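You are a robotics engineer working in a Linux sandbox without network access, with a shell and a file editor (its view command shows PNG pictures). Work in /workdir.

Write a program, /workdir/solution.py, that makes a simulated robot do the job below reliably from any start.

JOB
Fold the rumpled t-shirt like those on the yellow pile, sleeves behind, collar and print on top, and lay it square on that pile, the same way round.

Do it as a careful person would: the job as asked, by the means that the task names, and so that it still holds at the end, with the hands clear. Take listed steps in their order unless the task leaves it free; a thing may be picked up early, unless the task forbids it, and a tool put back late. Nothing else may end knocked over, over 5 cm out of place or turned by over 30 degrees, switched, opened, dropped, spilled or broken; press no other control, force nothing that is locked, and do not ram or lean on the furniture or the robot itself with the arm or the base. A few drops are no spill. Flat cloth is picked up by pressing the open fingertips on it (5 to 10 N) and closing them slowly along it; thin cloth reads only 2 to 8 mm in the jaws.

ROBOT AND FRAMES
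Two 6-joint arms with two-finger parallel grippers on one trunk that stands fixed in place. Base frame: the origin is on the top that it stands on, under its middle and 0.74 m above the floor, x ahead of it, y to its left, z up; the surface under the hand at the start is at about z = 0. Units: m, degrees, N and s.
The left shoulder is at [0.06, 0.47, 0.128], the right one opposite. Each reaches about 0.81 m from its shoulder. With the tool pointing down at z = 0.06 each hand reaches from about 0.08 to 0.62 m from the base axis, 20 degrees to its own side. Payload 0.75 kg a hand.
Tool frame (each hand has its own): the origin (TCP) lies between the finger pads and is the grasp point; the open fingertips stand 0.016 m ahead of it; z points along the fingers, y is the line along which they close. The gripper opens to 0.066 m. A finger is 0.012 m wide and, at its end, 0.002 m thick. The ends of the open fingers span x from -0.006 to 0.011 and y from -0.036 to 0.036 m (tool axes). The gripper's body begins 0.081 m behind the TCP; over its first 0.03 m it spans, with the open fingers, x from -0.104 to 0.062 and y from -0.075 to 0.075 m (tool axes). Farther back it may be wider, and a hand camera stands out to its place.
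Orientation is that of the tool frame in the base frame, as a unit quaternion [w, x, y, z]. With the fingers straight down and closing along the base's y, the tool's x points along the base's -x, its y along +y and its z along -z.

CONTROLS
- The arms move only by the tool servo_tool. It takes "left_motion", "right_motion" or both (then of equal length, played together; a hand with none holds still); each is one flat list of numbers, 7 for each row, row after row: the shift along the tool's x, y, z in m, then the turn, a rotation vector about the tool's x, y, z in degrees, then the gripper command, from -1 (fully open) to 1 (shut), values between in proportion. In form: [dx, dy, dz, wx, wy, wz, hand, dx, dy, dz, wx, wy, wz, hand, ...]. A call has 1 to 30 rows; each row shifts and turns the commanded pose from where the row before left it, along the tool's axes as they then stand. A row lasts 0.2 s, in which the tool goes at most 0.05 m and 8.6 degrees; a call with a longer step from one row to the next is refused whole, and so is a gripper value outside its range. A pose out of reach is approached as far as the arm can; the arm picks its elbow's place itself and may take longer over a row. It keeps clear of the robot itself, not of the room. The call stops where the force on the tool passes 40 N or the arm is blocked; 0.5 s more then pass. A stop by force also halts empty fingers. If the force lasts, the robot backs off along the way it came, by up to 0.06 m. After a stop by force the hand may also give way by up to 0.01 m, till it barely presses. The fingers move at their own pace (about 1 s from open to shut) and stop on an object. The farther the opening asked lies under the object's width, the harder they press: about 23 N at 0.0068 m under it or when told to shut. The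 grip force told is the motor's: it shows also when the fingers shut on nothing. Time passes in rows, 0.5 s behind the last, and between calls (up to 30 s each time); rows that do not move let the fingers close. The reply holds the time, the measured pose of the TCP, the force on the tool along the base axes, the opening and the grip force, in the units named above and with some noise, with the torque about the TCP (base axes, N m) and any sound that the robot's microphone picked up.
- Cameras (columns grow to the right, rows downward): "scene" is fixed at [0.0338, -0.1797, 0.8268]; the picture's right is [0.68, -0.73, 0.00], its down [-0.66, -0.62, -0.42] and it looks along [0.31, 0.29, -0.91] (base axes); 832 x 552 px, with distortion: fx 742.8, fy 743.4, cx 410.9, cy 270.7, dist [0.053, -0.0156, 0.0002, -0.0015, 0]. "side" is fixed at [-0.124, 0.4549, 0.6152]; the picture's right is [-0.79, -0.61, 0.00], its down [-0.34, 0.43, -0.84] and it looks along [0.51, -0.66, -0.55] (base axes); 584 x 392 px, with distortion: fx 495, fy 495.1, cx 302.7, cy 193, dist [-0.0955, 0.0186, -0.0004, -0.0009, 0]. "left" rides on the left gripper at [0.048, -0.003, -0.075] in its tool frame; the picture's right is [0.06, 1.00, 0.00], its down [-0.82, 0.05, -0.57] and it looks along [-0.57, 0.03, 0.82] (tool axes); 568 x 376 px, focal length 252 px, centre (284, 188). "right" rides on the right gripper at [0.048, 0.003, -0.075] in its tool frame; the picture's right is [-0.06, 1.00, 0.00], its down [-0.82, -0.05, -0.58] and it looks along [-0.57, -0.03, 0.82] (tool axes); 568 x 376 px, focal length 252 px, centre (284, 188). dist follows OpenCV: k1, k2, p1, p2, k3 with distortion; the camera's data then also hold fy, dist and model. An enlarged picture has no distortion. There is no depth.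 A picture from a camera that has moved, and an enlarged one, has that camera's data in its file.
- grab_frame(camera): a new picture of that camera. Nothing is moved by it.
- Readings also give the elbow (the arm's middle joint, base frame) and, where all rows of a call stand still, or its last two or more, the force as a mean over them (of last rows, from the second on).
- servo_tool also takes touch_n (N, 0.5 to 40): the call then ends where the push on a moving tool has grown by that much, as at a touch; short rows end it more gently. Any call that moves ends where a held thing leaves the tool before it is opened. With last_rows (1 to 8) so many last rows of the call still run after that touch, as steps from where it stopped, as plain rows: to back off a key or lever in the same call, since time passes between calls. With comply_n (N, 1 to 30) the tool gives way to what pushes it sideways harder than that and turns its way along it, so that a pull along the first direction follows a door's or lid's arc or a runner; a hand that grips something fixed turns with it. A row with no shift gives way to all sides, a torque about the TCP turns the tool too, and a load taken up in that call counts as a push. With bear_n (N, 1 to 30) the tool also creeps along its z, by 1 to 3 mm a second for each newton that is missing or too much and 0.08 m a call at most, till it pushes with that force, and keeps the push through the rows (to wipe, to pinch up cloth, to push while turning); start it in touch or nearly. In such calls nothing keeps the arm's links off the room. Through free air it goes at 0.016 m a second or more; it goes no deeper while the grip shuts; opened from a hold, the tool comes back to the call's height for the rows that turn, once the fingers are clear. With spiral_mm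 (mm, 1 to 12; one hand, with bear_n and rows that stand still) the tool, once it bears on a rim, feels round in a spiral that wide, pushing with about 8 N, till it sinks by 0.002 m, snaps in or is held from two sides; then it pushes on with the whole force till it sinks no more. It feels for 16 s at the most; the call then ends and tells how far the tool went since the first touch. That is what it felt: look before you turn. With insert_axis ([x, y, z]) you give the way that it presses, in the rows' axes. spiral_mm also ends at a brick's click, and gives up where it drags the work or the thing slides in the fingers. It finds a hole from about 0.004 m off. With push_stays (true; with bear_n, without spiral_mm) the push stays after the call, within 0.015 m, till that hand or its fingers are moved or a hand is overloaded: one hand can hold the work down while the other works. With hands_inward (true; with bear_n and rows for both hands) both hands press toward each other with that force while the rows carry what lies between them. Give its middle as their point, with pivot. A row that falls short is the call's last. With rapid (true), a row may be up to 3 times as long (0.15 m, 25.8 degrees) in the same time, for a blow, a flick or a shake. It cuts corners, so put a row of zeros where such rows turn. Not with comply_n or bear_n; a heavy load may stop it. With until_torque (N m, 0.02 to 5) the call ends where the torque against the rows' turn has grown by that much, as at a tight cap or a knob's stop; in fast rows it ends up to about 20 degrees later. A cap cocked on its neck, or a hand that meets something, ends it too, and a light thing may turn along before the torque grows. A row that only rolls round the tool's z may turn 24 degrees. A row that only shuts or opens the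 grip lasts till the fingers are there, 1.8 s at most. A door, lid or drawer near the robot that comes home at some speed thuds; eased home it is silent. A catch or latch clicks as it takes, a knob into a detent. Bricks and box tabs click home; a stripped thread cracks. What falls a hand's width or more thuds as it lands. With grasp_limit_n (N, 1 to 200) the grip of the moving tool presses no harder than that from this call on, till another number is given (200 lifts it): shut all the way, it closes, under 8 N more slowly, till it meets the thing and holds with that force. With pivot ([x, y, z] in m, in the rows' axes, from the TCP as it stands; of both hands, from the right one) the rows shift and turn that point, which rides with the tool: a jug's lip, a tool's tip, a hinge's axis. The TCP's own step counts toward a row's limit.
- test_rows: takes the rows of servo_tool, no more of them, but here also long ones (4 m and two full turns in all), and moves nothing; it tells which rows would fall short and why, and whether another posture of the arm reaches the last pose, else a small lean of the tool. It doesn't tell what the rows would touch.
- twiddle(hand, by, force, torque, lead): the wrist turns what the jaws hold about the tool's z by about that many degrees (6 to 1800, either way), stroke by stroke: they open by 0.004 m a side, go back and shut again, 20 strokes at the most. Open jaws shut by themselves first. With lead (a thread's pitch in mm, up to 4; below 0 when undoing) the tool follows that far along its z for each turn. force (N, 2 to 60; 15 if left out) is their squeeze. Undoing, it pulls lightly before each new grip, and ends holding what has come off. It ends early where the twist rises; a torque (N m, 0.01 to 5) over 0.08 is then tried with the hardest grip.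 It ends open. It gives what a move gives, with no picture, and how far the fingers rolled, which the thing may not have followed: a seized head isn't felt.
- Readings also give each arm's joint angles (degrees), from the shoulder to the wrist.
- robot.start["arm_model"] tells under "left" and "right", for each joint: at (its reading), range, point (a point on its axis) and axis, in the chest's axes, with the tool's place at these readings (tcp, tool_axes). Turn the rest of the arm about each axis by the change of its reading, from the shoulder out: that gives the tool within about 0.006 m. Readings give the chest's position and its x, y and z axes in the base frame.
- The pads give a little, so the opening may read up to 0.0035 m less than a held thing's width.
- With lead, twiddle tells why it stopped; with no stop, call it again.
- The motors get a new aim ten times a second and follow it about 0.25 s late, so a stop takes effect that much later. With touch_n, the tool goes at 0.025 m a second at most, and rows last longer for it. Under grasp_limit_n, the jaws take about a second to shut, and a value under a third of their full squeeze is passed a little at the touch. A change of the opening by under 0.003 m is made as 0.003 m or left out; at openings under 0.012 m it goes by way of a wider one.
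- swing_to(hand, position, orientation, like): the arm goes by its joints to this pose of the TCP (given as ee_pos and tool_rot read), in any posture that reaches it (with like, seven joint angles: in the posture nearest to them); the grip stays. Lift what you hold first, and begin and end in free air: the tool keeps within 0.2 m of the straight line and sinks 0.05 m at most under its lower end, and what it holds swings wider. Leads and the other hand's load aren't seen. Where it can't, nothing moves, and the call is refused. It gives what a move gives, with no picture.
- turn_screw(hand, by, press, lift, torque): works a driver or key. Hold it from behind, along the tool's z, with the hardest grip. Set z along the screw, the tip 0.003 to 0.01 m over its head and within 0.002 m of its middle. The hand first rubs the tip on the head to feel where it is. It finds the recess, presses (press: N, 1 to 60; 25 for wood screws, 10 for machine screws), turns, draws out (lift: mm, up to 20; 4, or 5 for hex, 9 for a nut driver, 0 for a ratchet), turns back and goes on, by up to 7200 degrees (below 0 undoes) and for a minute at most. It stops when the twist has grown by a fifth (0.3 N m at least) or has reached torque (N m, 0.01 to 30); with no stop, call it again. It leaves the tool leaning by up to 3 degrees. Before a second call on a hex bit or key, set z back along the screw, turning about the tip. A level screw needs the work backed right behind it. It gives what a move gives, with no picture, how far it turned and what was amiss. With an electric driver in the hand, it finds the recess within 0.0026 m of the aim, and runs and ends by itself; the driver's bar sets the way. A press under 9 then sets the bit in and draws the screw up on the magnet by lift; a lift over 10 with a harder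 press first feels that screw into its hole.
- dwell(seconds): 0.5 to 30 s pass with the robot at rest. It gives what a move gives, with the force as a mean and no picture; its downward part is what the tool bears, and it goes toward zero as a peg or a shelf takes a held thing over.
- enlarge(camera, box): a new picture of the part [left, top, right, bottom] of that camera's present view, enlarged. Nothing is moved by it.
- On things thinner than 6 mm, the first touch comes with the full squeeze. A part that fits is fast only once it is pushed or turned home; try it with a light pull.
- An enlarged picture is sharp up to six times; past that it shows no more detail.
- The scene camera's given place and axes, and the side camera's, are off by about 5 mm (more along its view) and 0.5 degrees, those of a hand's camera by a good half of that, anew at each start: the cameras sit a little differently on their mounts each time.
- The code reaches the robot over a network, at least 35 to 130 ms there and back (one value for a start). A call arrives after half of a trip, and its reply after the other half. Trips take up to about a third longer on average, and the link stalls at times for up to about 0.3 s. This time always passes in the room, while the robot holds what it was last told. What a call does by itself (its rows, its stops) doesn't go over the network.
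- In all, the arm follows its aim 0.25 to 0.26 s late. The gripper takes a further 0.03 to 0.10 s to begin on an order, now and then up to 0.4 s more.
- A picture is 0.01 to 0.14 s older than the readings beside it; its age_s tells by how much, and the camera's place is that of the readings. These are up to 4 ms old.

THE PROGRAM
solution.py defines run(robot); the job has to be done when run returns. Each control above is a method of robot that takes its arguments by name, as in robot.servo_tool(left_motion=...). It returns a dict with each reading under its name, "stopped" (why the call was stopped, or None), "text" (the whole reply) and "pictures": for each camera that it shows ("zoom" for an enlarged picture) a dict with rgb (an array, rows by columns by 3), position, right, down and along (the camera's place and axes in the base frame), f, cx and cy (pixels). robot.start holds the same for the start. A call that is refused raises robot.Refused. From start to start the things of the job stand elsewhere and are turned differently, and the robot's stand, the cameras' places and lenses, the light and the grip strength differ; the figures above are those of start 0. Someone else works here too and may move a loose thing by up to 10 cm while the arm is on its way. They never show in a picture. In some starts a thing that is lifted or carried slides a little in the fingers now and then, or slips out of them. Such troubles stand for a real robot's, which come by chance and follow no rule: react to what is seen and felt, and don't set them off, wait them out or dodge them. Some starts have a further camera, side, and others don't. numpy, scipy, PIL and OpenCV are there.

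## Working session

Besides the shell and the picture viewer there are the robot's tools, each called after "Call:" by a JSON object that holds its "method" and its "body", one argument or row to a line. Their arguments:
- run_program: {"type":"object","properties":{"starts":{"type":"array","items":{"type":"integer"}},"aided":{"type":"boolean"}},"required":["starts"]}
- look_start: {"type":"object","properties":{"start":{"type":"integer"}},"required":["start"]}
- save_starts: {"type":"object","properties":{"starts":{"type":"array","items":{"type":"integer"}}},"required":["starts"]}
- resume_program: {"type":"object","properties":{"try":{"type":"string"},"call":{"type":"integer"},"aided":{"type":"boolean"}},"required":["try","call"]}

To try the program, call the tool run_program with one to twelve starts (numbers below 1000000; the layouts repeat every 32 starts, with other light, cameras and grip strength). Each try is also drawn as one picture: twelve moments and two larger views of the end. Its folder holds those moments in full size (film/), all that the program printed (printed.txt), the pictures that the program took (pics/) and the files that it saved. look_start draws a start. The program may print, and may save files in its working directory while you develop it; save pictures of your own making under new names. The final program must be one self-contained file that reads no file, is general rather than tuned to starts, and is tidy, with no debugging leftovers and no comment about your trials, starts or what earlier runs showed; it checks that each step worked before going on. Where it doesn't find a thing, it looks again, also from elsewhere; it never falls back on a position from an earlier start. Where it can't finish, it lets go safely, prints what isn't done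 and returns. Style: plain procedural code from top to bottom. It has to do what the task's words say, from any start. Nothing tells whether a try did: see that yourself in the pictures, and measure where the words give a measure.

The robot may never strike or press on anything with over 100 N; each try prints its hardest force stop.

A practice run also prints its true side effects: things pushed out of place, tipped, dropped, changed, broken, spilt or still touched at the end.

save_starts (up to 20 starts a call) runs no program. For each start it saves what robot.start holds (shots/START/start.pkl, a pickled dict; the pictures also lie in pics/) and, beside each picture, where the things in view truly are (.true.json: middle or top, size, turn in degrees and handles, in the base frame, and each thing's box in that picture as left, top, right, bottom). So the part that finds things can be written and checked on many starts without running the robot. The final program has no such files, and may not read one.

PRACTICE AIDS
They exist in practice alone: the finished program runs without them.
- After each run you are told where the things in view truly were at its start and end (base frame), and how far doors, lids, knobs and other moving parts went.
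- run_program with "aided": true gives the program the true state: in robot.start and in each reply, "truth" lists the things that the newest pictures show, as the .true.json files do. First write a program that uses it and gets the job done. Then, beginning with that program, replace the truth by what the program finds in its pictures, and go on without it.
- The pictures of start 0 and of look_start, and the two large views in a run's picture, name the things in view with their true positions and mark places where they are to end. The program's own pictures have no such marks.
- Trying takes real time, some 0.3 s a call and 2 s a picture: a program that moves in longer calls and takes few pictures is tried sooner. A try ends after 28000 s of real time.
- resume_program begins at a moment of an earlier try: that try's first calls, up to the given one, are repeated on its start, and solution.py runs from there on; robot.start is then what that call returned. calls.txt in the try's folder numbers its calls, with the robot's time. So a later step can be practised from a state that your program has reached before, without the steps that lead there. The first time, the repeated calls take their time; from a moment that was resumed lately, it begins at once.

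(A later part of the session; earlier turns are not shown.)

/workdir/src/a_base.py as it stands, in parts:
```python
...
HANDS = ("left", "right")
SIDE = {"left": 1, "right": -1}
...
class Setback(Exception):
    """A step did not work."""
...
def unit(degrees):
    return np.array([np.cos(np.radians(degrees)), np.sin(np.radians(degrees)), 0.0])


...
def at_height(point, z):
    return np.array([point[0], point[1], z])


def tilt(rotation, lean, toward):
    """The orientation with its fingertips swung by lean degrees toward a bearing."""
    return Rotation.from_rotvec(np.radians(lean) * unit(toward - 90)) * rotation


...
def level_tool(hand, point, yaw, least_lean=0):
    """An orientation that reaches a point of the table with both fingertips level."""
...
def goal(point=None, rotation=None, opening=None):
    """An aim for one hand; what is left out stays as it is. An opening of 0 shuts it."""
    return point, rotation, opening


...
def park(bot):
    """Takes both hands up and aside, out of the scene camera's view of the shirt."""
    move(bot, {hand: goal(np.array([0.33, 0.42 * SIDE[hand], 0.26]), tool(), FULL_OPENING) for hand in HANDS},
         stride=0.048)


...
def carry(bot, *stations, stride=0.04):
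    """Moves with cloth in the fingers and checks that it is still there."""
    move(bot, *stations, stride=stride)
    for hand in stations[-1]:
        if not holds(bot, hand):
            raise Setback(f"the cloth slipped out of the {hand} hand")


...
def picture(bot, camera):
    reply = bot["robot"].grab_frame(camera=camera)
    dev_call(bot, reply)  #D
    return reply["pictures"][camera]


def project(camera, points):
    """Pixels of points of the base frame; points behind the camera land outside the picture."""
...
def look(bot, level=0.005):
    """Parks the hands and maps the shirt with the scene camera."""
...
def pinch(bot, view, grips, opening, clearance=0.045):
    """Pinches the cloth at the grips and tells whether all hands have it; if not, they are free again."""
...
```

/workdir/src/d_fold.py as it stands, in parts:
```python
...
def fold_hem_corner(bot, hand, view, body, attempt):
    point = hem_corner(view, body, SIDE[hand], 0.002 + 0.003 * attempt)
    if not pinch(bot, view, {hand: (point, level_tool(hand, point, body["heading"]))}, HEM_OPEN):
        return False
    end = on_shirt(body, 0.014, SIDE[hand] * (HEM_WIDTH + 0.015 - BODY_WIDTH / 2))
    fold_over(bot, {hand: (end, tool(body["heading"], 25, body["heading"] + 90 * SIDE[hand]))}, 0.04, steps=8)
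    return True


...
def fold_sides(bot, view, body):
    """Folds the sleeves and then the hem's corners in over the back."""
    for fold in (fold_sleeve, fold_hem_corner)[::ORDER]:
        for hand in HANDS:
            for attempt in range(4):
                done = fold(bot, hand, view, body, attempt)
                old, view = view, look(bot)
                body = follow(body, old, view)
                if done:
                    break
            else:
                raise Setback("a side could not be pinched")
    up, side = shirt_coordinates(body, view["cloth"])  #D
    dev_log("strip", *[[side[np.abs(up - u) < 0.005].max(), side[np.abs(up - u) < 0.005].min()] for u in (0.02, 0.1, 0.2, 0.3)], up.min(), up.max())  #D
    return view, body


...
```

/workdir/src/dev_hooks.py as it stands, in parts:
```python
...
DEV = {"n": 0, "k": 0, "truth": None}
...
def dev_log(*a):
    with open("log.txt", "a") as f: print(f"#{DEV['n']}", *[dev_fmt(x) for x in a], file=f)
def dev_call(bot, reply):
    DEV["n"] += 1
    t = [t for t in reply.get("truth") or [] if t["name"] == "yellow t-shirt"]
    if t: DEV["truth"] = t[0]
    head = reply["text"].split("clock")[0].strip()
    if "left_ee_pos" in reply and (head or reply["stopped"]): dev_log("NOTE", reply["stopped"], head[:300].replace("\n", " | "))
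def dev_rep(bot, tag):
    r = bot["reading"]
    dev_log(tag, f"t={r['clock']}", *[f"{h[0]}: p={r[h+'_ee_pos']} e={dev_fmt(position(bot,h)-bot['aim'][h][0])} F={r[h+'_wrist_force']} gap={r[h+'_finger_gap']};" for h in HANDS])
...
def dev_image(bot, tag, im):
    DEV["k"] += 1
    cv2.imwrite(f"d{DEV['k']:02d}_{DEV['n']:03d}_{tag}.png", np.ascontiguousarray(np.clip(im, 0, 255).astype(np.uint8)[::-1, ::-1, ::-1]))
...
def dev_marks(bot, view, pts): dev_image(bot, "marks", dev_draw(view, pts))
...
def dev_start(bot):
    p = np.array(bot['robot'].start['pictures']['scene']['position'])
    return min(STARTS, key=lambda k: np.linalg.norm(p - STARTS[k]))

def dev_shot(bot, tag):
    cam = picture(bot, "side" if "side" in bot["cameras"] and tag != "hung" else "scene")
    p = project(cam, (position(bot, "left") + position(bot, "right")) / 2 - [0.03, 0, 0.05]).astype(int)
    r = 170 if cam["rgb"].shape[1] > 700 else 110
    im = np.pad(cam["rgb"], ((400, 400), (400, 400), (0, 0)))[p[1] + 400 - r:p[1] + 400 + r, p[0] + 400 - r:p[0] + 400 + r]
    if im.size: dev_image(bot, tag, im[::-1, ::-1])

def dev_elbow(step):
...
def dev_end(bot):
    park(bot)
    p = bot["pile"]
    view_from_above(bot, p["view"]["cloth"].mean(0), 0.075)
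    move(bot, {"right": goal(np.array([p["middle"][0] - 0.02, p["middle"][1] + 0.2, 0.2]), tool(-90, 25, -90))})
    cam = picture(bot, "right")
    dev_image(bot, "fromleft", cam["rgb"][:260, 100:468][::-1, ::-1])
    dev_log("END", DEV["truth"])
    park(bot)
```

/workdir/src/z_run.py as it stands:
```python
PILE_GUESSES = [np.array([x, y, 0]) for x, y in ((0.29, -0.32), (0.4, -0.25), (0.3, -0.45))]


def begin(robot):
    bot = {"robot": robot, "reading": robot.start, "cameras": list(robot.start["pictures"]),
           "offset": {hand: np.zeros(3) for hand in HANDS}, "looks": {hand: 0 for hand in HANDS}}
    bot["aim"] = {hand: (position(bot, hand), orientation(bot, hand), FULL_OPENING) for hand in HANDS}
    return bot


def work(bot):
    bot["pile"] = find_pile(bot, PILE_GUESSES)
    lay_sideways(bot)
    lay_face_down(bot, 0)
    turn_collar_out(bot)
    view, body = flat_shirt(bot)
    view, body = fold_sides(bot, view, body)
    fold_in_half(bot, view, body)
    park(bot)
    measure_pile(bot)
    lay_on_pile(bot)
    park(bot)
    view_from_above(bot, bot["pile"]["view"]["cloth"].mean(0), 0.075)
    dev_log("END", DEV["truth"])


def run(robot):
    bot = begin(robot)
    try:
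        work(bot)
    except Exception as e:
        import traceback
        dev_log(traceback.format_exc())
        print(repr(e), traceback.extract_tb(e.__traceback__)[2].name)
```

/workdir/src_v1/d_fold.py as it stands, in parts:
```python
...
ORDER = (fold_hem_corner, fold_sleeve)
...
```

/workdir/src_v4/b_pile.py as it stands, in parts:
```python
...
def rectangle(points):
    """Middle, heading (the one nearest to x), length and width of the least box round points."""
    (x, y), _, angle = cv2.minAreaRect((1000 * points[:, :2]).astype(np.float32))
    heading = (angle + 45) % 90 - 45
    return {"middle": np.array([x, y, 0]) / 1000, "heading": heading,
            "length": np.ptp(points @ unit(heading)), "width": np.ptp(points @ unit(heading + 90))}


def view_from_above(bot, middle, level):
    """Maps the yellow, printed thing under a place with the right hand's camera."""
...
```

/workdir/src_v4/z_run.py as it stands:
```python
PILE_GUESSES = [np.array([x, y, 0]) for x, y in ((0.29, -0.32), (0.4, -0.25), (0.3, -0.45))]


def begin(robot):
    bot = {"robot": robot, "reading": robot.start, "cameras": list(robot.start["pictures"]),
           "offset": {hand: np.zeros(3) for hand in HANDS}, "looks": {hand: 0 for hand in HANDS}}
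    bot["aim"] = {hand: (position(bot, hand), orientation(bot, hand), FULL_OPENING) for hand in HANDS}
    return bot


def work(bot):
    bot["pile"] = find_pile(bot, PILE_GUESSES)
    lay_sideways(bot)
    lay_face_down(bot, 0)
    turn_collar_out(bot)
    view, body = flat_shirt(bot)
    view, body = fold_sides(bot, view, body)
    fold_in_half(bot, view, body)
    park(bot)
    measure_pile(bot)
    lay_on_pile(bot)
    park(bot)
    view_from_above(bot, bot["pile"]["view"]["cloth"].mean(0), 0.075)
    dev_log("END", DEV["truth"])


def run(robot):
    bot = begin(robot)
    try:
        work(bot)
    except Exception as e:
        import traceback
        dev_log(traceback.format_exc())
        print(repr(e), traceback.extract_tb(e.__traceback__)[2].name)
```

View /workdir/v/a.png

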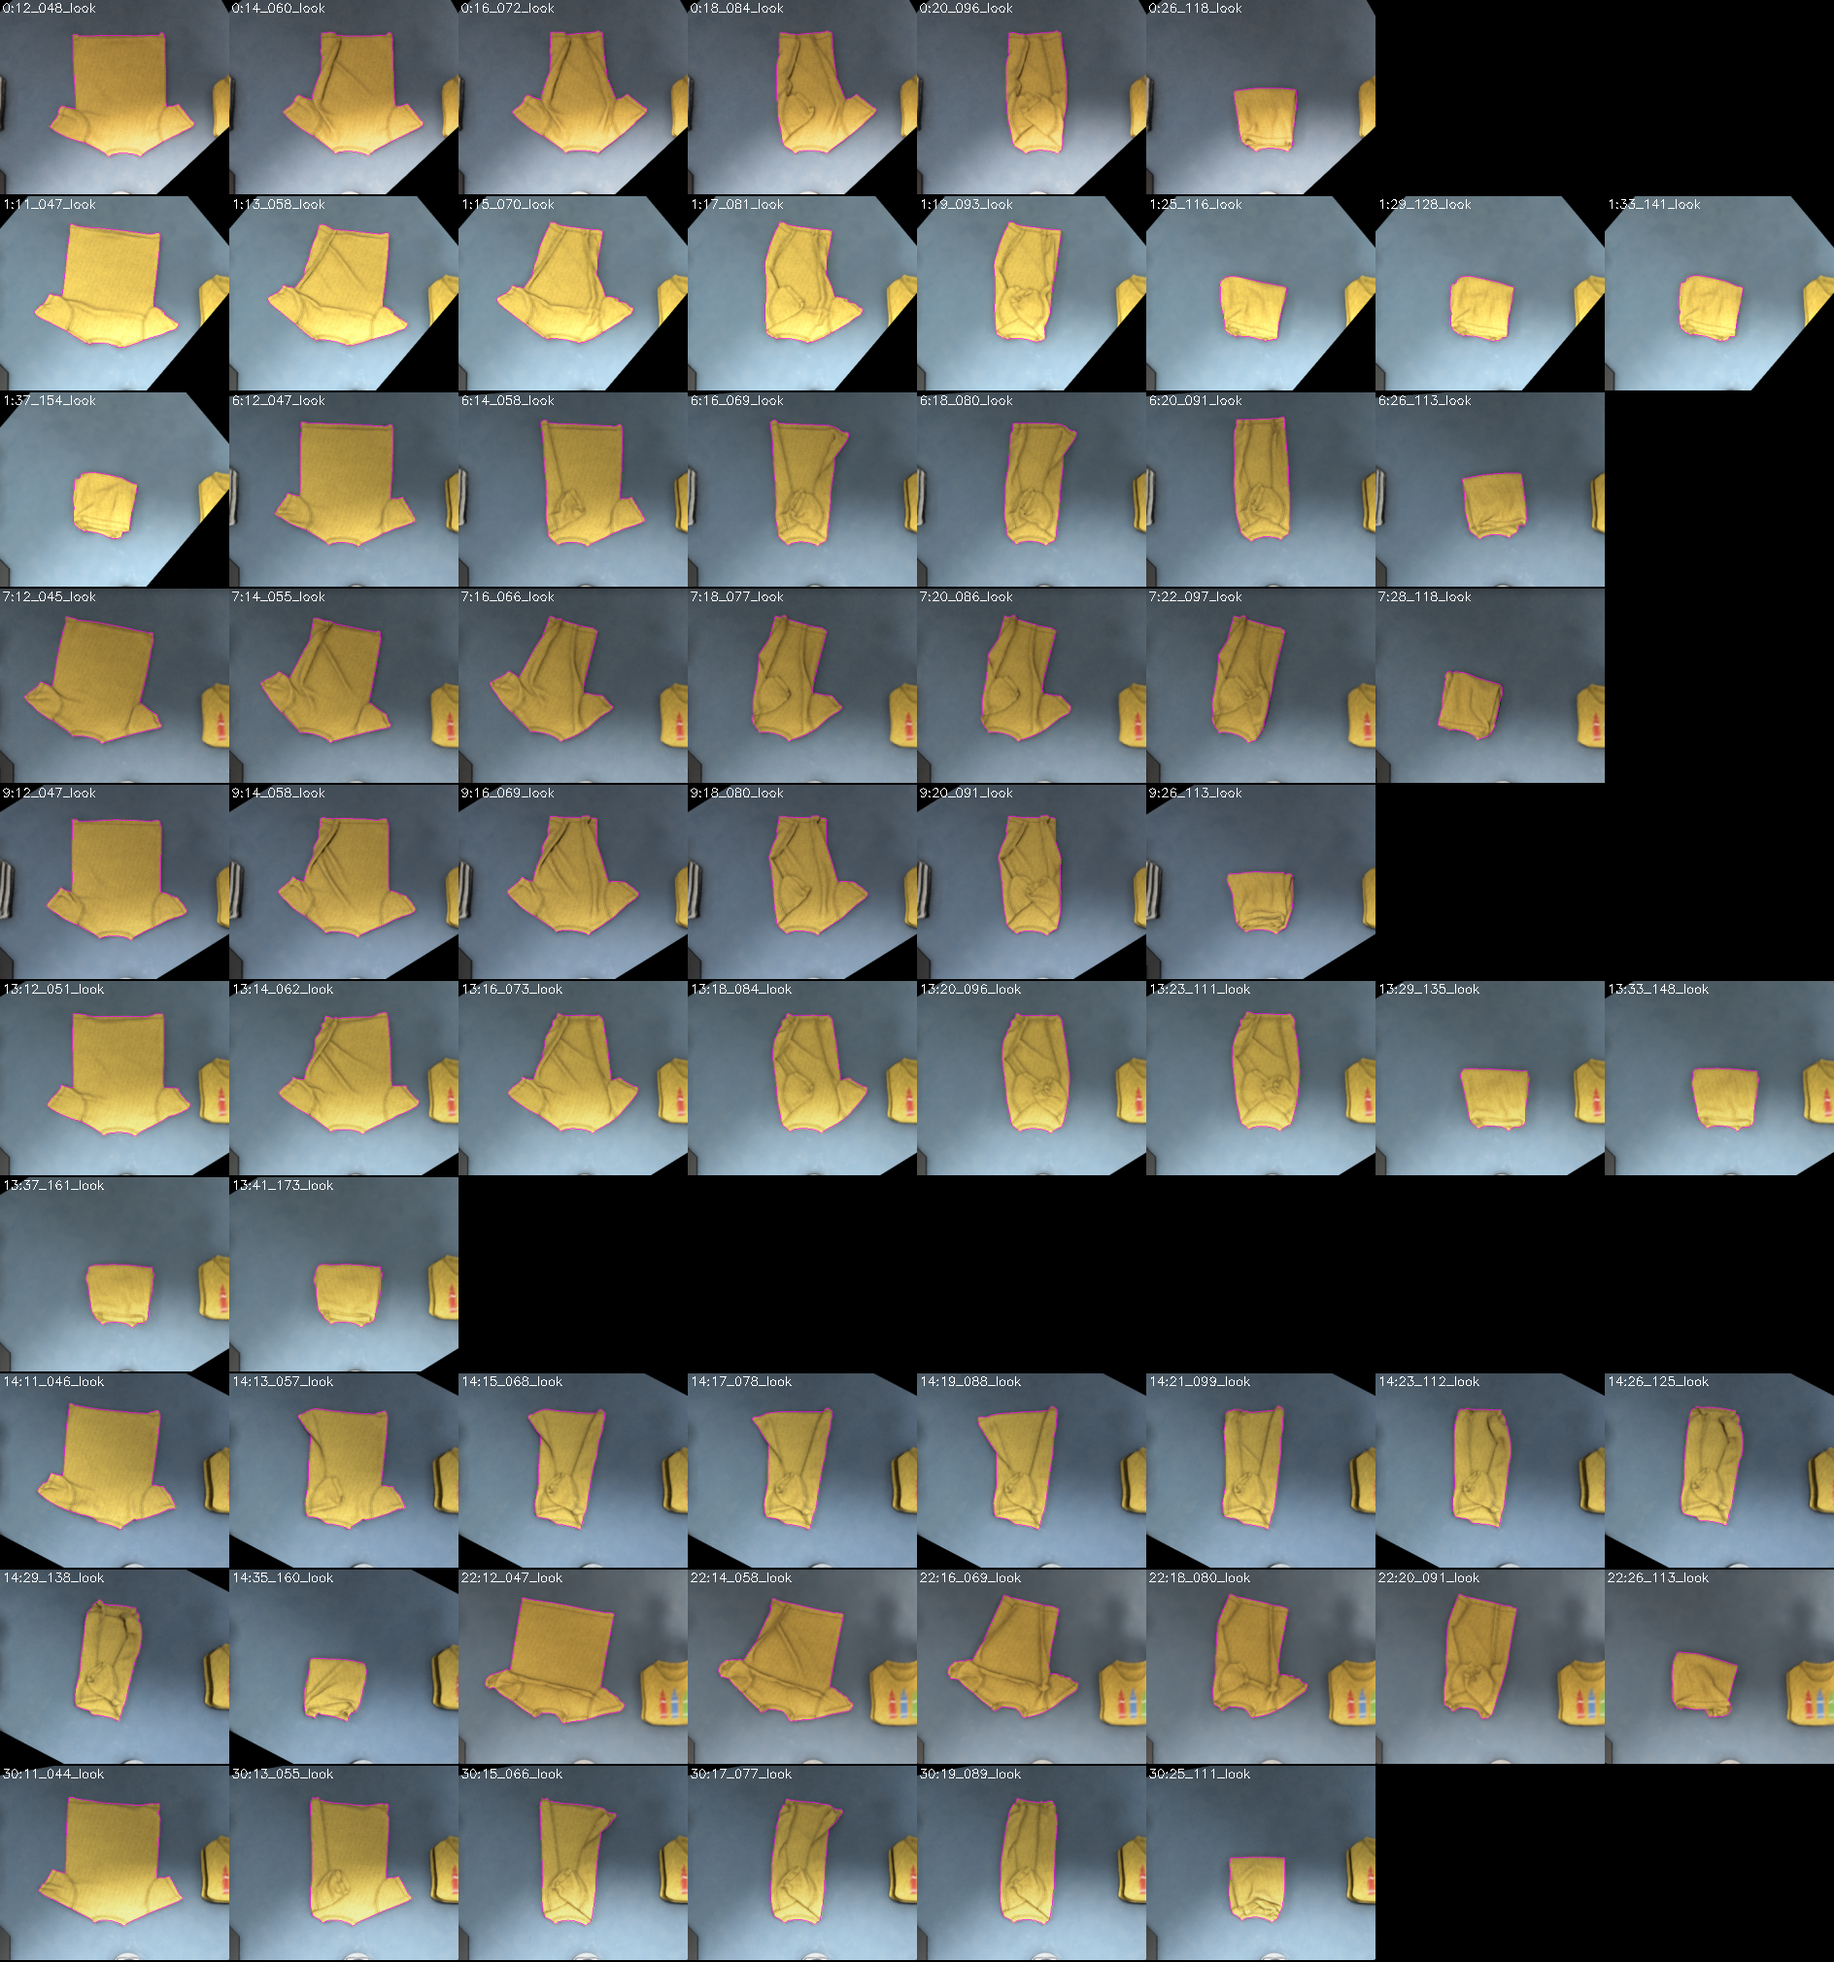

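```bash
cd /workdir; cat > ends.py <<'E'
#!/usr/bin/env python3
# ends.py run regex [starts]: the last 'above' picture (cropped) and other end pictures per start
import sys,glob,re,cv2,numpy as np
run=sys.argv[1]; pat=sys.argv[2]; H=int(sys.argv[3])
if run=='last': run=sorted(glob.glob('runs/*'))[-1].split('/')[1][:3]
ds=sorted([d for r in run.split(',') for d in glob.glob(f'runs/{r}_*')],key=lambda d:int(d.split('start')[1]))
if sys.argv[4:]: ds=[d for d in ds if d.split('start')[1] in sys.argv[4:]]
ims=[]
for d in ds:
    fs=[f for f in sorted(glob.glob(d+'/d*.png')) if re.search(pat,f)]+sorted(glob.glob(d+'/d*above.png'))[-1:]
    for f in fs:
        im=cv2.imread(f)
        if 'above' in f: im=im[30:190,30:190]
        im=cv2.resize(im,(int(im.shape[1]*H/im.shape[0]),H),interpolation=cv2.INTER_CUBIC)
        cv2.putText(im,d.split('/')[1][:3]+'/'+d.split('start')[1],(2,12),0,.45,(255,255,255),1);ims.append(im)
rows=[[]]
for im in ims:
    if sum(i.shape[1] for i in rows[-1])+im.shape[1]>1900: rows.append([])
    rows[-1].append(im)
rows=[np.hstack(r) for r in rows];w=max(r.shape[1] for r in rows)
cv2.imwrite('v/a.png',np.vstack([np.pad(r,((0,2),(0,w-r.shape[1]),(0,0))) for r in rows]))
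E
chmod +x ends.py; ./ends.py 037 'over|fromleft' 275 0 1 6 7 9 14 22 30; for s in 0 1 6 7 9 14 22 30; do echo == $s; grep -E "pile fine|laid|END" runs/037_start$s/log.txt | cut -c1-250;  grep pinch runs/037_start$s/log.txt | tail -1 | cut -c1-200; done
```

```text
== 0
#116 pile fine {middle=[0.3, -0.3658, 0.0] heading=2.4732 length=0.1970 width=0.1693 top=0.0600} top est 0.0558
#130 laid t=205.1 l: p=[0.2129, -0.2852, 0.089] e=[0.004, -0.0016, -0.0014] F=[3.3, -14.8, 3.0] gap=0.0046; r: p=[0.2221, -0.4527, 0.0947] e=[0.0039, 0.0018, 0.0043] F=[0.3, 1.2, 9.5] gap=0.0059;
#138 END {name=yellow t-shirt centre=[0.2630 -0.3790 0.0750] corners=[[0.1730 -0.3050 0.0870] [0.2030 -0.4670 0.0790] [0.3790 -0.4580 0.0670] [0.3390 -0.2880 0.0650]] top_z=0.1010 own_corners=[[0.2830 -0.3110 0.0630] [0.3460 -0.4490 0.0640] [0.3130 -
#126 pinch t=192.7 l: p=[0.3631, 0.0957, 0.0227] miss=[-0.0019, -0.0033] Fz=10.2 gap=0.0048; r: p=[0.3657, -0.0727, 0.0232] miss=[-0.0013, 0.0003] Fz=8.4 gap=0.0061;
== 1
#114 pile fine {middle=[0.3069, -0.3204, 0.0] heading=-0.0799 length=0.1970 width=0.1805 top=0.0600} top est 0.0413
#166 laid t=246.8 l: p=[0.2372, -0.2424, 0.0875] e=[0.0117, 0.001, -0.0029] F=[8.6, -22.9, 4.5] gap=0.0019; r: p=[0.2238, -0.4006, 0.0916] e=[0.0026, 0.0026, 0.0012] F=[5.7, -1.0, 5.8] gap=0.0052;
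#174 END {name=yellow t-shirt centre=[0.3040 -0.3320 0.0690] corners=[[0.2000 -0.3990 0.0760] [0.3840 -0.4340 0.0290] [0.4070 -0.2330 0.0620] [0.2560 -0.2270 0.0690]] top_z=0.0980 own_corners=[[0.3520 -0.2500 0.0620] [0.3120 -0.4280 0.0250] [0.3350 -
#162 pinch t=234.1 l: p=[0.4045, 0.134, 0.0185] miss=[-0.0004, -0.0021] Fz=8.5 gap=0.0019; r: p=[0.3664, -0.0193, 0.0188] miss=[-0.0011, 0.0011] Fz=9.7 gap=0.0052;
== 6
#111 pile fine {middle=[0.3054, -0.3595, 0.0] heading=2.6324 length=0.1970 width=0.1742 top=0.0600} top est 0.0398
#127 laid t=194.9 l: p=[0.2262, -0.2853, 0.0862] e=[0.0139, 0.0001, -0.0042] F=[8.0, -29.1, 2.4] gap=0.0037; r: p=[0.226, -0.4411, 0.0941] e=[0.0024, 0.0023, 0.0037] F=[1.9, -1.6, 9.4] gap=0.0055;
#135 END {name=yellow t-shirt centre=[0.2960 -0.3650 0.0760] corners=[[0.2180 -0.2980 0.0770] [0.2120 -0.4450 0.0720] [0.4020 -0.4450 0.0580] [0.3940 -0.2760 0.0550]] top_z=0.1030 own_corners=[[0.3450 -0.2560 0.0410] [0.3290 -0.4420 0.0660] [0.3290 -
#123 pinch t=182.2 l: p=[0.3741, 0.1256, 0.0137] miss=[0.0002, -0.0042] Fz=13.1 gap=0.0044; r: p=[0.3938, -0.0372, 0.0226] miss=[-0.002, 0.0044] Fz=7.0 gap=0.0055;
== 7
#116 pile fine {middle=[0.2444, -0.2954, 0.0] heading=2.6630 length=0.1970 width=0.1722 top=0.0600} top est 0.0479
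#131 laid t=195.6 l: p=[0.1627, -0.2195, 0.0911] e=[0.0045, 0.0017, 0.0007] F=[0.9, -2.6, 5.5] gap=0.0028; r: p=[0.1653, -0.3809, 0.0927] e=[0.0026, -0.0013, 0.0023] F=[0.1, -2.6, 7.5] gap=0.0031;
#139 END {name=yellow t-shirt centre=[0.2120 -0.3160 0.0740] corners=[[0.1340 -0.2150 0.0470] [0.1330 -0.3760 0.0750] [0.3110 -0.4100 0.0650] [0.3150 -0.2570 0.0660]] top_z=0.1040 own_corners=[[0.2620 -0.2290 0.0380] [0.2600 -0.3680 0.0680] [0.2410 -
#127 pinch t=183.7 l: p=[0.4047, 0.1814, 0.0152] miss=[0.0025, 0.0003] Fz=13.1 gap=0.0031; r: p=[0.3497, 0.0239, 0.0251] miss=[0.0004, 0.0015] Fz=9.6 gap=0.0031;
== 9
#111 pile fine {middle=[0.3053, -0.3534, 0.0] heading=1.2573 length=0.1970 width=0.1779 top=0.0600} top est 0.0406
#125 laid t=199.3 l: p=[0.2265, -0.2691, 0.0869] e=[0.0076, 0.0002, -0.0035] F=[5.2, -15.6, 3.7] gap=0.0057; r: p=[0.2232, -0.4429, 0.0932] e=[0.0014, 0.0024, 0.0028] F=[0.4, -0.8, 6.7] gap=0.0045;
#133 END {name=yellow t-shirt centre=[0.2750 -0.3630 0.0760] corners=[[0.2100 -0.2670 0.0660] [0.2080 -0.4570 0.0760] [0.3730 -0.4530 0.0660] [0.3750 -0.2840 0.0610]] top_z=0.1100 own_corners=[[0.3410 -0.2870 0.0660] [0.3420 -0.4290 0.0620] [0.2810 -
#121 pinch t=186.8 l: p=[0.3773, 0.1307, 0.0248] miss=[-0.0017, -0.0003] Fz=6.7 gap=0.006; r: p=[0.3772, -0.039, 0.0232] miss=[-0.0008, 0.002] Fz=9.2 gap=0.0048;
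== 14
#158 pile fine {middle=[0.3005, -0.3109, 0.0] heading=0.6511 length=0.1970 width=0.1760 top=0.0600} top est 0.0445
#173 laid t=262.4 l: p=[0.2115, -0.2319, 0.094] e=[0.0054, 0.0005, 0.0036] F=[2.7, -6.5, 5.6] gap=0.0023; r: p=[0.2195, -0.3877, 0.0942] e=[0.0036, 0.0016, 0.0038] F=[1.1, -1.4, 8.6] gap=0.0049;
#181 END {name=yellow t-shirt centre=[0.2760 -0.3220 0.0760] corners=[[0.1900 -0.2470 0.0800] [0.1980 -0.3870 0.0610] [0.3980 -0.3710 0.0640] [0.3500 -0.2240 0.0720]] top_z=0.1060 own_corners=[[0.3490 -0.2420 0.0660] [0.3060 -0.4160 0.0260] [0.3360 -
#169 pinch t=249.8 l: p=[0.3558, 0.1594, 0.0161] miss=[0.0009, -0.0048] Fz=12.3 gap=0.0027; r: p=[0.3545, 0.006, 0.0219] miss=[-0.0011, 0.0004] Fz=9.1 gap=0.0053;
== 22
#111 pile fine {middle=[0.2573, -0.2714, 0.0] heading=-0.6161 length=0.1970 width=0.1823 top=0.0600} top est 0.0372
#125 laid t=193.3 l: p=[0.1855, -0.1911, 0.0866] e=[0.0128, -0.0015, -0.0038] F=[8.4, -21.3, 5.9] gap=0.0019; r: p=[0.1743, -0.3574, 0.095] e=[0.0035, 0.0009, 0.0046] F=[0.0, -1.9, 7.6] gap=0.0035;
#133 END {name=yellow t-shirt centre=[0.2430 -0.2840 0.0730] corners=[[0.1540 -0.3610 0.0850] [0.3300 -0.3770 0.0560] [0.3400 -0.2090 0.0790] [0.1860 -0.1790 0.0630]] top_z=0.0960 own_corners=[[0.2990 -0.1980 0.0630] [0.2600 -0.3680 0.0180] [0.2820 -
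#121 pinch t=181.8 l: p=[0.3848, 0.1499, 0.0228] miss=[0.0005, -0.0025] Fz=9.4 gap=0.0021; r: p=[0.3436, -0.0113, 0.0187] miss=[0.0006, -0.0019] Fz=8.0 gap=0.0035;
== 30
#109 pile fine {middle=[0.2954, -0.3195, 0.0] heading=2.0214 length=0.1970 width=0.1701 top=0.0600} top est 0.0598
#123 laid t=196.2 l: p=[0.2229, -0.2528, 0.0917] e=[0.0115, 0.0008, 0.0013] F=[4.8, -12.1, 6.4] gap=0.004; r: p=[0.2138, -0.3935, 0.0946] e=[0.0013, 0.002, 0.0042] F=[0.4, -2.4, 8.9] gap=0.0048;
#131 END {name=yellow t-shirt centre=[0.2800 -0.3410 0.0710] corners=[[0.1940 -0.4050 0.0730] [0.3840 -0.4290 0.0450] [0.3900 -0.2750 0.0700] [0.1950 -0.2640 0.0730]] top_z=0.1010 own_corners=[[0.3380 -0.2740 0.0650] [0.3320 -0.4280 0.0250] [0.3310 -
#119 pinch t=183.9 l: p=[0.343, 0.1272, 0.0245] miss=[-0.002, 0.0022] Fz=7.7 gap=0.0042; r: p=[0.3413, -0.0125, 0.0232] miss=[0.0003, 0.0035] Fz=8.3 gap=0.005;
```

View /workdir/v/a.png

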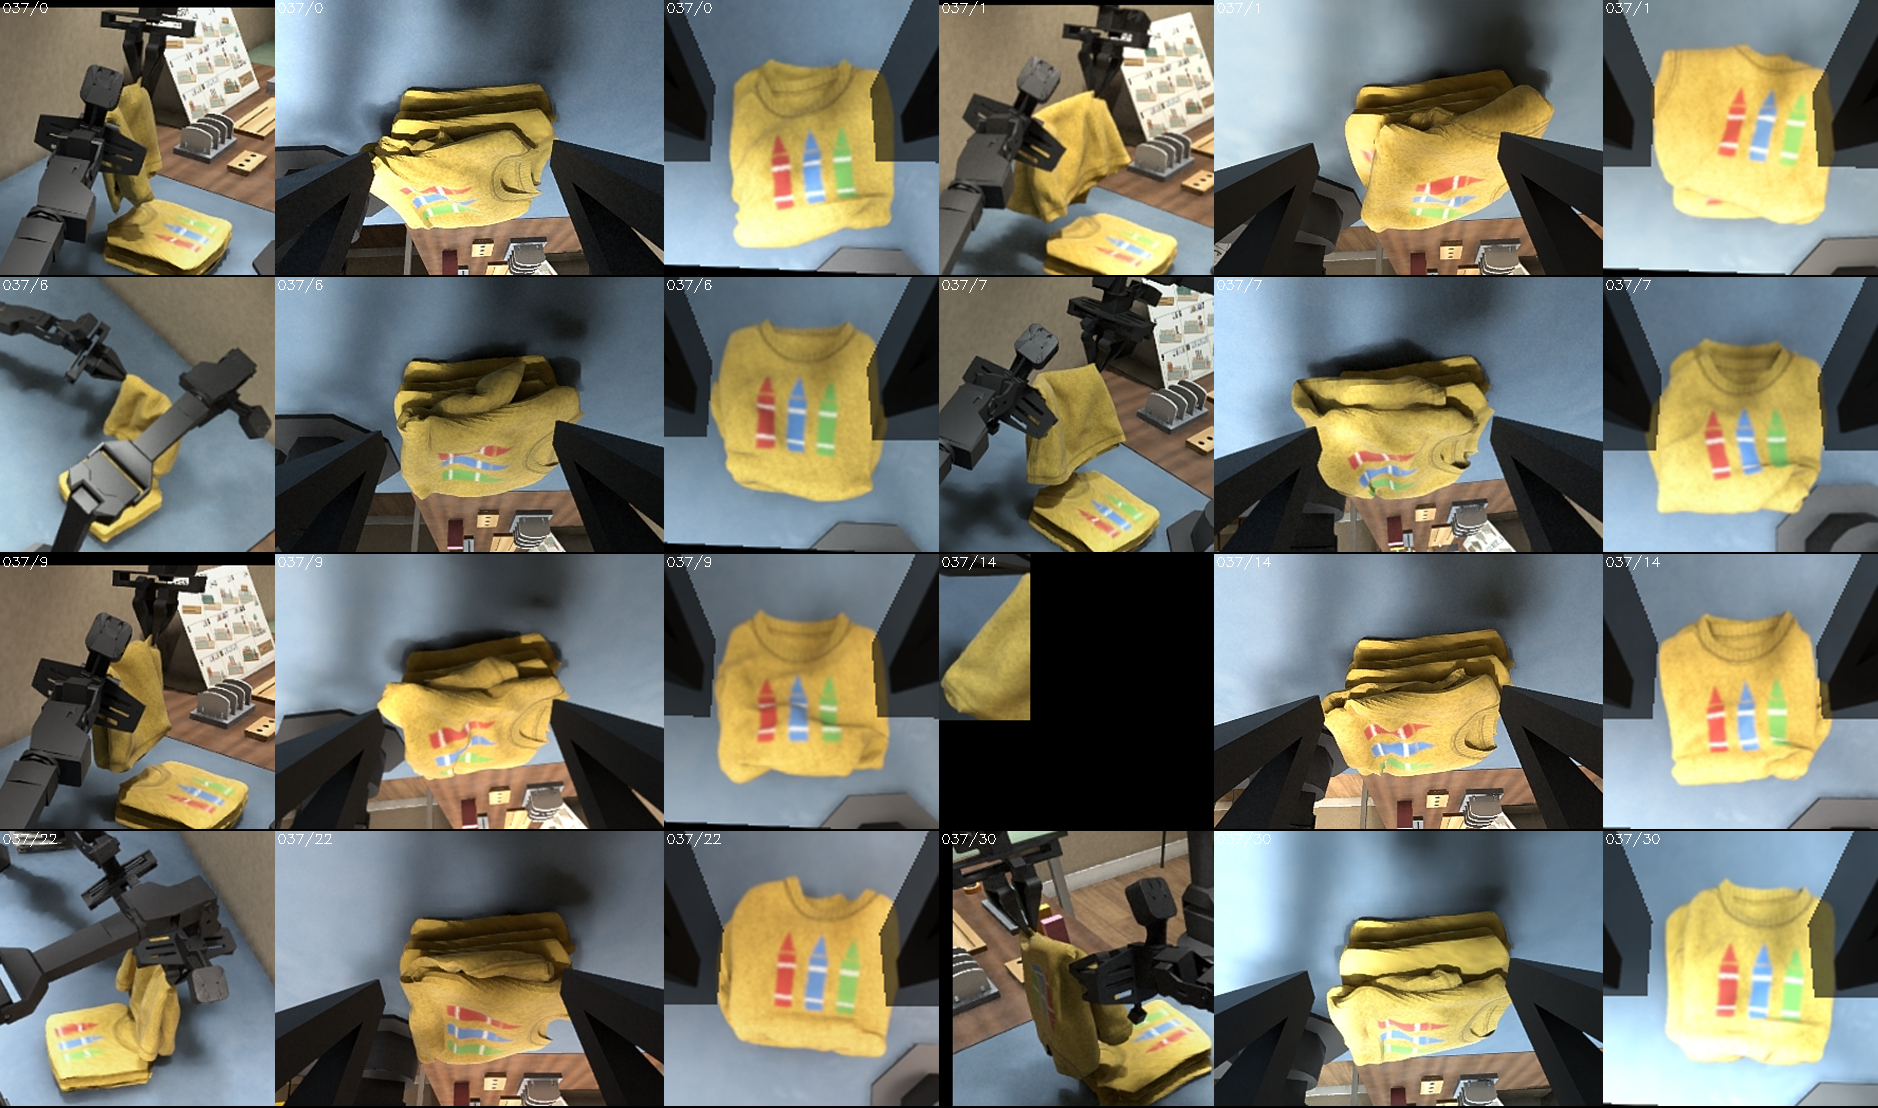

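```bash
cd /workdir; sed -n '/^def take_by/,$p' src_v3/e_lay.py; ls -d runs/03[0-3]*; for d in runs/030_* runs/031_* runs/032_*; do echo $d; grep pinch $d/log.txt | tail -1 | cut -c1-200; done 2>/dev/null | head -30
```

```text
def take_by_the_shoulders(bot, body):
    """Pinches all layers at the two near corners of the folded shirt; returns the grips and the fold's place."""
    for attempt in range(4):
        view = look(bot, 0.008)
        up, side = shirt_coordinates(body, view["cloth"])
        grips = {}
        for hand, yaw, lean in (("left", -90, 30), ("right", -88, 20)):
            across = SIDE[hand] * ((SIDE[hand] * side[np.abs(up - 0.315) < 0.01]).max() - 0.016)
            point = on_shirt(body, up[np.abs(side - across) < 0.004].max() - 0.016 - 0.003 * attempt, across)
            grips[hand] = (point, level_tool(hand, point, body["heading"] + yaw, lean))
        dev_log("packet", [shirt_coordinates(body, grips[hand][0]) for hand in HANDS], up.min(), up.max(), side.min(), side.max())  #D
        dev_marks(bot, view, [grips[hand][0] for hand in HANDS])  #D
        if pinch(bot, view, grips, 0.05, clearance=0.055):
            middle = np.array([up.min() + up.max(), side.min() + side.max()]) / 2
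            return {hand: shirt_coordinates(body, grips[hand][0]) - middle for hand in HANDS}, np.ptp(up)
    raise Setback("the folded shirt could not be pinched")


def lay_on_pile(bot, body):
    """Lifts the folded shirt by its collar end and draws it onto the pile from the near side, print up."""
    grips, length = take_by_the_shoulders(bot, body)
    pile = bot["pile"]
    apart = {hand: bot["offset"][hand] - bot["offset"]["right"] for hand in HANDS}
    starts = {hand: bot["aim"][hand][0] for hand in HANDS}
    carry(bot, *[{hand: goal(at_height(starts[hand], z) + out * unit(body["heading"])) for hand in HANDS}
                 for out, z in ((0.005, 0.07), (0.04, 0.14), (0.09, 0.20), (0.10, 0.27))], stride=0.025)
    dev_shot(bot, "hung")  #D
    hang = length / 2 + np.mean([grips[hand][0] for hand in HANDS])
    stations = []
    for back, height, lean in ((1.08, 1.25, 0), (1.08, 1.12, 0), (0.85, 0.95, 5), (0.55, 0.72, 15), (0.25, 0.42, 25), (0, 0.17, 30)):
        station = {}
        for hand, (along, across) in grips.items():
            point = (at_height(pile["middle"], pile["top"] + height * hang) + apart[hand]
                     + (along - back * hang) * unit(pile["heading"]) + across * unit(pile["heading"] + 90))
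            while np.linalg.norm(point - SHOULDER[hand]) > 0.793:
                point[1] += 0.001
            station[hand] = point
        outward = bearing(station["left"] - SHOULDER["left"])
        dev_log("station", station)  #D
        stations.append({"left": goal(station["left"], tool(pile["heading"] - 90, 45, outward)),
                         "right": goal(station["right"], tool(pile["heading"] - 88, lean, pile["heading"] + 180))})
    carry(bot, stations[0], stride=0.025)
    dev_rep(bot, "over")  #D
    dev_shot(bot, "over")  #D
    move(bot, *stations[1:], stride=0.015)
    dev_rep(bot, "laid")  #D
    dev_shot(bot, "laid")  #D
    release(bot, HANDS)


runs/030_start1
runs/030_start14
runs/030_start22
runs/030_start3
runs/030_start30
runs/030_start7
runs/031_start1
runs/031_start14
runs/031_start3
runs/031_start30
runs/032_start1
runs/032_start13
runs/032_start22
runs/032_start3
runs/033_start1
runs/033_start13
runs/033_start14
runs/033_start22
runs/033_start3
runs/033_start30
runs/033_start7
runs/033_start9
runs/030_start1
#27 pinch t=36.5 l: p=[0.5083, 0.0903, 0.0184] miss=[-0.0006, -0.0058] Fz=11.1 gap=0.0026; r: p=[0.249, 0.1403, 0.0222] miss=[0.0039, 0.0022] Fz=9.5 gap=0.003;
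runs/030_start14
#40 pinch t=63.4 l: p=[0.5361, 0.1971, 0.0134] miss=[0.0018, -0.0005] Fz=9.5 gap=0.0023; r: p=[0.5065, -0.0451, 0.02] miss=[-0.0013, 0.0023] Fz=6.5 gap=0.0027;
runs/030_start22
#42 pinch t=61.5 l: p=[0.5703, 0.1713, 0.0169] miss=[0.0027, -0.0033] Fz=9.9 gap=0.0016; r: p=[0.5177, -0.074, 0.0159] miss=[0.0006, 0.0023] Fz=8.1 gap=0.0019;
runs/030_start3
#27 pinch t=36.5 l: p=[0.4921, 0.0963, 0.0179] miss=[-0.0005, -0.0035] Fz=6.4 gap=0.0015; r: p=[0.238, 0.1227, 0.0198] miss=[0.002, 0.0005] Fz=9.7 gap=0.0015;
runs/030_start30
#40 pinch t=63.8 l: p=[0.5686, 0.1759, 0.0198] miss=[-0.0002, -0.0021] Fz=11.9 gap=0.0024; r: p=[0.5402, -0.0669, 0.0178] miss=[-0.0011, 0.0001] Fz=6.5 gap=0.0018;
runs/030_start7
#28 pinch t=36.3 l: p=[0.4693, 0.1065, 0.0169] miss=[-0.0007, -0.0015] Fz=4.2 gap=0.0031; r: p=[0.2131, 0.1145, 0.0133] miss=[0.0031, 0.0025] Fz=11.6 gap=0.0025;
runs/031_start1
#45 pinch t=64.9 l: p=[0.5442, 0.1597, 0.0159] miss=[-0.0008, -0.0073] Fz=13.5 gap=0.0022; r: p=[0.5458, -0.0579, 0.0125] miss=[-0.0012, 0.0041] Fz=9.9 gap=0.0022;
runs/031_start14
#58 pinch t=91.4 l: p=[0.5336, 0.1823, 0.0127] miss=[-0.0016, -0.0044] Fz=7.5 gap=0.0023; r: p=[0.5445, -0.0515, 0.0176] miss=[0.0006, 0.0029] Fz=10.6 gap=0.0023;
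runs/031_start3
#45 pinch t=64.8 l: p=[0.5322, 0.1882, 0.0138] miss=[-0.0009, -0.0029] Fz=12.5 gap=0.0024; r: p=[0.5368, -0.0523, 0.0167] miss=[-0.0002, 0.0047] Fz=10.6 gap=0.0018;
runs/031_start30
#59 pinch t=95.7 l: p=[0.5379, 0.1813, 0.0201] miss=[-0.0001, -0.0027] Fz=13.0 gap=0.0018; r: p=[0.5381, -0.0625, 0.0179] miss=[-0.0009, 0.0035] Fz=8.6 gap=0.0018;
runs/032_start1
#39 pinch t=50.3 l: p=[0.4967, 0.1037, 0.0177] miss=[-0.0014, -0.0064] Fz=11.0 gap=0.0026; r: p=[0.2322, 0.1328, 0.0221] miss=[0.0022, 0.0007] Fz=8.6 gap=0.0022;
runs/032_start13
#35 pinch t=53.8 l: p=[0.4876, 0.0637, 0.0195] miss=[-0.0006, -0.0043] Fz=10.9 gap=0.0046; r: p=[0.2622, 0.1344, 0.0282] miss=[-0.0008, 0.0] Fz=8.0 gap=0.0016;
runs/032_start22
#46 pinch t=68.4 l: p=[0.3622, 0.0931, 0.0211] miss=[0.0001, -0.0026] Fz=11.7 gap=0.0014; r: p=[0.2222, 0.1407, 0.0252] miss=[0.0014, -0.0027] Fz=6.9 gap=0.0029;
runs/032_start3
#38 pinch t=50.4 l: p=[0.4978, 0.0866, 0.0191] miss=[-0.0008, -0.0055] Fz=12.6 gap=0.0018; r: p=[0.2427, 0.1266, 0.0202] miss=[0.0025, 0.0023] Fz=11.5 gap=0.0015;
```

```bash
cd /workdir; python3 - <<'E'
s=open('src/dev_hooks.py').read()
s=s.replace('view_from_above(bot, p["view"]["cloth"].mean(0), 0.075)','view_from_above(bot, p["middle"], 0.075)')
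s=s.replace('''    dev_log("END", DEV["truth"])
    park(bot)''','''    dev_truth(bot, "END")
    park(bot)''')
s+='''
def dev_truth(bot, tag):
    t = DEV["truth"]
    if t: dev_log(tag, "hem", np.array(t["own_corners"][:2]), "cuffs", np.array(t["own_corners"][2:]), "neck", np.array(t["neck"]), "top", t["top_z"], "corners", np.array(t["corners"])[:, :2])
def dev_resume(bot, run):
    import glob
    d = f"/workdir/runs/{run}_start{dev_start(bot)}"
    calls = [l.split() for l in open(d + "/calls.txt") if l[0].isdigit()]
    fs = {int(f[-7:-4]): f for f in glob.glob(d + "/state_*.pkl")}
    n = min((c for c in calls if int(c[0]) in fs), key=lambda c: abs(float(c[1]) - bot["reading"]["clock"]))[0]
    bot.update(pickle.load(open(fs[int(n)], "rb")))
    dev_log("resumed", n)
'''
s=s.replace('''    if im.size: dev_image(bot, tag, im[::-1, ::-1])''','''    if im.size: dev_image(bot, tag, im[::-1, ::-1])
    dev_truth(bot, tag)''')
s+='''
def dev_close(bot, tag, point, size=0.2, names=("scene", "side")):
    for name in names:
        if name not in bot["cameras"]: continue
        cam = bot["robot"].start["pictures"].get(name) or DEV.setdefault(name, None) or picture(bot, name)
        DEV[name] = cam
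        p = project(cam, np.array(point)); r = size * cam["f"] / np.linalg.norm(np.array(point) - cam["position"])
        h, w = cam["rgb"].shape[:2]
        box = [int(max(p[0] - r, 0)), int(max(p[1] - r, 0)), int(min(p[0] + r, w)), int(min(p[1] + r, h))]
        if box[2] - box[0] < 20 or box[3] - box[1] < 20: continue
        reply = bot["robot"].enlarge(camera=name, box=box); dev_call(bot, reply)
        dev_image(bot, tag, reply["pictures"]["zoom"]["rgb"][::-1, ::-1])
    dev_truth(bot, tag)
'''
open('src/dev_hooks.py','w').write(s)
s=open('src/d_fold.py').read()
s=s.replace("HEM_OPEN","0.03").replace("[::ORDER]","")
open('src/d_fold.py','w').write(s)
s=open('src/z_run.py').read()
s=s.replace('''    bot["aim"] = {hand''','''    if "left_ee_pos" not in robot.start: bot["reading"] = robot.dwell(seconds=0.5)  #D
    bot["aim"] = {hand''')
open('src/z_run.py','w').write(s)
E
cat > src/exp6.txt <<'E'

def take_by_the_shoulders(bot):
    for attempt in range(4):
        view = look(bot, 0.006)
        box = rectangle(view["cloth"])
        out = (view["cloth"] - box["middle"]) @ unit(box["heading"])
        side = (view["cloth"] - box["middle"]) @ unit(box["heading"] + 90)
        heading = box["heading"]
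        grips = {}
        for hand, yaw, lean in (("left", -90, 35), ("right", -88, 20)):
            across = SIDE[hand] * ((SIDE[hand] * side[np.abs(out - out.min() - 0.06) < 0.012]).max() - 0.018)
            point = box["middle"] + (out[np.abs(side - across) < 0.006].min() + BITE + 0.003 * attempt) * unit(heading) + across * unit(heading + 90)
            grips[hand] = (point, tilt(level_tool(hand, point, heading + yaw, lean), TILT, heading))
        dev_log("packet", box, heading)  #D
        dev_marks(bot, view, [grips[hand][0] for hand in HANDS])  #D
        if pinch(bot, view, grips, OPEN, clearance=0.055):
            return grips, box
    raise Setback("the folded shirt could not be pinched")

BITE, TILT, OPEN = 0.012, 15, 0.05

def work(bot):
    dev_resume(bot, "037")
    grips, box = take_by_the_shoulders(bot)
    starts = {hand: bot["aim"][hand][0] for hand in HANDS}
    mid = (starts["left"] + starts["right"]) / 2
    dev_close(bot, "pinched", mid + [0.05, 0, 0], 0.15)
    carry(bot, *[{hand: goal(at_height(starts[hand], z) + out * unit(box["heading"])) for hand in HANDS}
                 for out, z in ((0.005, 0.07), (0.04, 0.14), (0.09, 0.20), (0.10, 0.27))], stride=0.025)
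    dev_rep(bot, "hung")
    dev_close(bot, "hung", mid + [0.1, 0, 0.17], 0.17)
E
./mk.sh exp6.txt; sed -n 109,113p runs/037_start30/calls.txt; ls runs/037_start30/state*  runs/037_start6/state*
```

```text
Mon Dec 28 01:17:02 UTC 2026
109 173.2 s servo_tool
110 174.4 s servo_tool
111 174.6 s grab_frame
112 178.1 s servo_tool
113 178.2 s grab_frame
runs/037_start30/state_004.pkl
runs/037_start30/state_017.pkl
runs/037_start30/state_030.pkl
runs/037_start30/state_044.pkl
runs/037_start30/state_055.pkl
runs/037_start30/state_066.pkl
runs/037_start30/state_077.pkl
runs/037_start30/state_089.pkl
runs/037_start30/state_111.pkl
runs/037_start6/state_006.pkl
runs/037_start6/state_019.pkl
runs/037_start6/state_033.pkl
runs/037_start6/state_047.pkl
runs/037_start6/state_058.pkl
runs/037_start6/state_069.pkl
runs/037_start6/state_080.pkl
runs/037_start6/state_091.pkl
runs/037_start6/state_113.pkl
```

Call:
{"method": "resume_program", "body": {
  "try": "037_start30",
  "call": 111,
  "aided": true
}}

```text
start 30: the program ran to its end; ended at 179 s after 3 calls; force stops 0; side effects: none; picture: runs/038_start30/film.png
truly, at the start (base frame, m): yellow t-shirt middle [0.333, 0.052, 0.023], its own corners (two of the hem, then the upper outer ends) [[0.423, 0.056, 0.002], [0.365, 0.126, 0.015], [0.293, 0.149, 0.011], [0.349, -0.054, 0.001]], the middle of its top edge [0.233, 0.104, 0.015], 24% lying open; folded yellow t-shirt middle [0.303, -0.315, 0.051], turned -90.0 degrees; folded yellow t-shirt middle [0.303, -0.321, 0.03], turned -89.0 degrees; folded white t-shirt middle [0.323, 0.507, 0.071], turned -91.0 degrees; folded yellow t-shirt middle [0.308, -0.316, 0.01], turned -91.0 degrees; folded white t-shirt middle [0.324, 0.504, 0.05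], turned -90.0 degrees; folded white t-shirt middle [0.322, 0.499, 0.03], turned -89.0 degrees; folded white t-shirt middle [0.328, 0.505, 0.01], turned -91.0 degrees
truly, at the end (base frame, m): yellow t-shirt middle [0.264, 0.053, 0.014], its own corners (two of the hem, then the upper outer ends) [[0.2, 0.046, 0.014], [0.172, 0.015, 0.009], [0.254, 0.098, 0.02], [0.244, 0.034, 0.014]], the middle of its top edge [0.163, 0.05, 0.002], 27% lying open; folded yellow t-shirt middle [0.303, -0.315, 0.051], turned -90.0 degrees; folded yellow t-shirt middle [0.303, -0.321, 0.03], turned -89.0 degrees; folded yellow t-shirt middle [0.308, -0.316, 0.01], turned -91.0 degrees; folded white t-shirt middle [0.323, 0.507, 0.071], turned -91.0 degrees; folded white t-shirt middle [0.322, 0.499, 0.03], turned -89.0 degrees; folded white t-shirt middle [0.324, 0.504, 0.05], turned -90.0 degrees; folded white t-shirt middle [0.328, 0.505, 0.01], turned -91.0 degrees
Setback('a move ended early (out of reach)') take_by_the_shoulders
```

```bash
cd /workdir; grep -vE "STOP|^ " runs/038_start30/log.txt | cut -c1-250; grep STOP runs/038_start30/log.txt | sed 's/|/\n/g' | grep -E "pos|reach|angles" | cut -c1-300
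```

```text
#0 resumed 111
#2 look t=175.4 err {left=[-0.013, -0.001, 0.0] right=[-0.017, 0.002, 0.0]} own [[0.2000 0.0460 0.0140] [0.1720 0.0150 0.0090] [0.2540 0.0980 0.0200] [0.2440 0.0340 0.0140]] neck [0.1630 0.0500 0.0020] 0.2700 0.0520
#2 packet {middle=[0.2628, 0.0514, 0.0] heading=-1.4321 length=0.2071 width=0.1778} -1.4321
#2 ELBOW [-0.0148, 0.5041, 0.4238] [0.2927, 0.3581, 0.2308]
#2 ELBOW [-0.0219, 0.5167, 0.4202] [0.2802, 0.3375, 0.2211]
#2 ELBOW [-0.0247, 0.5297, 0.417] [0.2678, 0.3169, 0.2114]
#2 ELBOW [-0.0234, 0.5417, 0.4146] [0.2553, 0.2962, 0.2016]
#2 ELBOW [-0.0183, 0.5516, 0.4134] [0.2429, 0.2756, 0.1919]
#2 ELBOW [-0.0104, 0.5584, 0.4134] [0.2304, 0.255, 0.1822]
#3 Traceback (most recent call last):
<run_path>.Setback: a move ended early (out of reach)

 left_ee_pos: [0.171, 0.1534, 0.138] 
 left_joint angles: [71.2, -21.9, 0.0, 138.4, -1.8, 25.3, -23.0] 
 right_ee_pos: [0.1525, -0.0396, 0.1459] 
 right_joint angles: [82.8, 4.2, 0.0, 104.3, -14.3, 50.6, 174.9] 
 right hand out of reach, approached as far as the arm can: row 13 (row 13: joint 6 at its end (1 is at the shoulder); short by 0.008 m and 2.0 degrees) 
 chest position: [-0.0002, 0.0001, 0.1279] 
```

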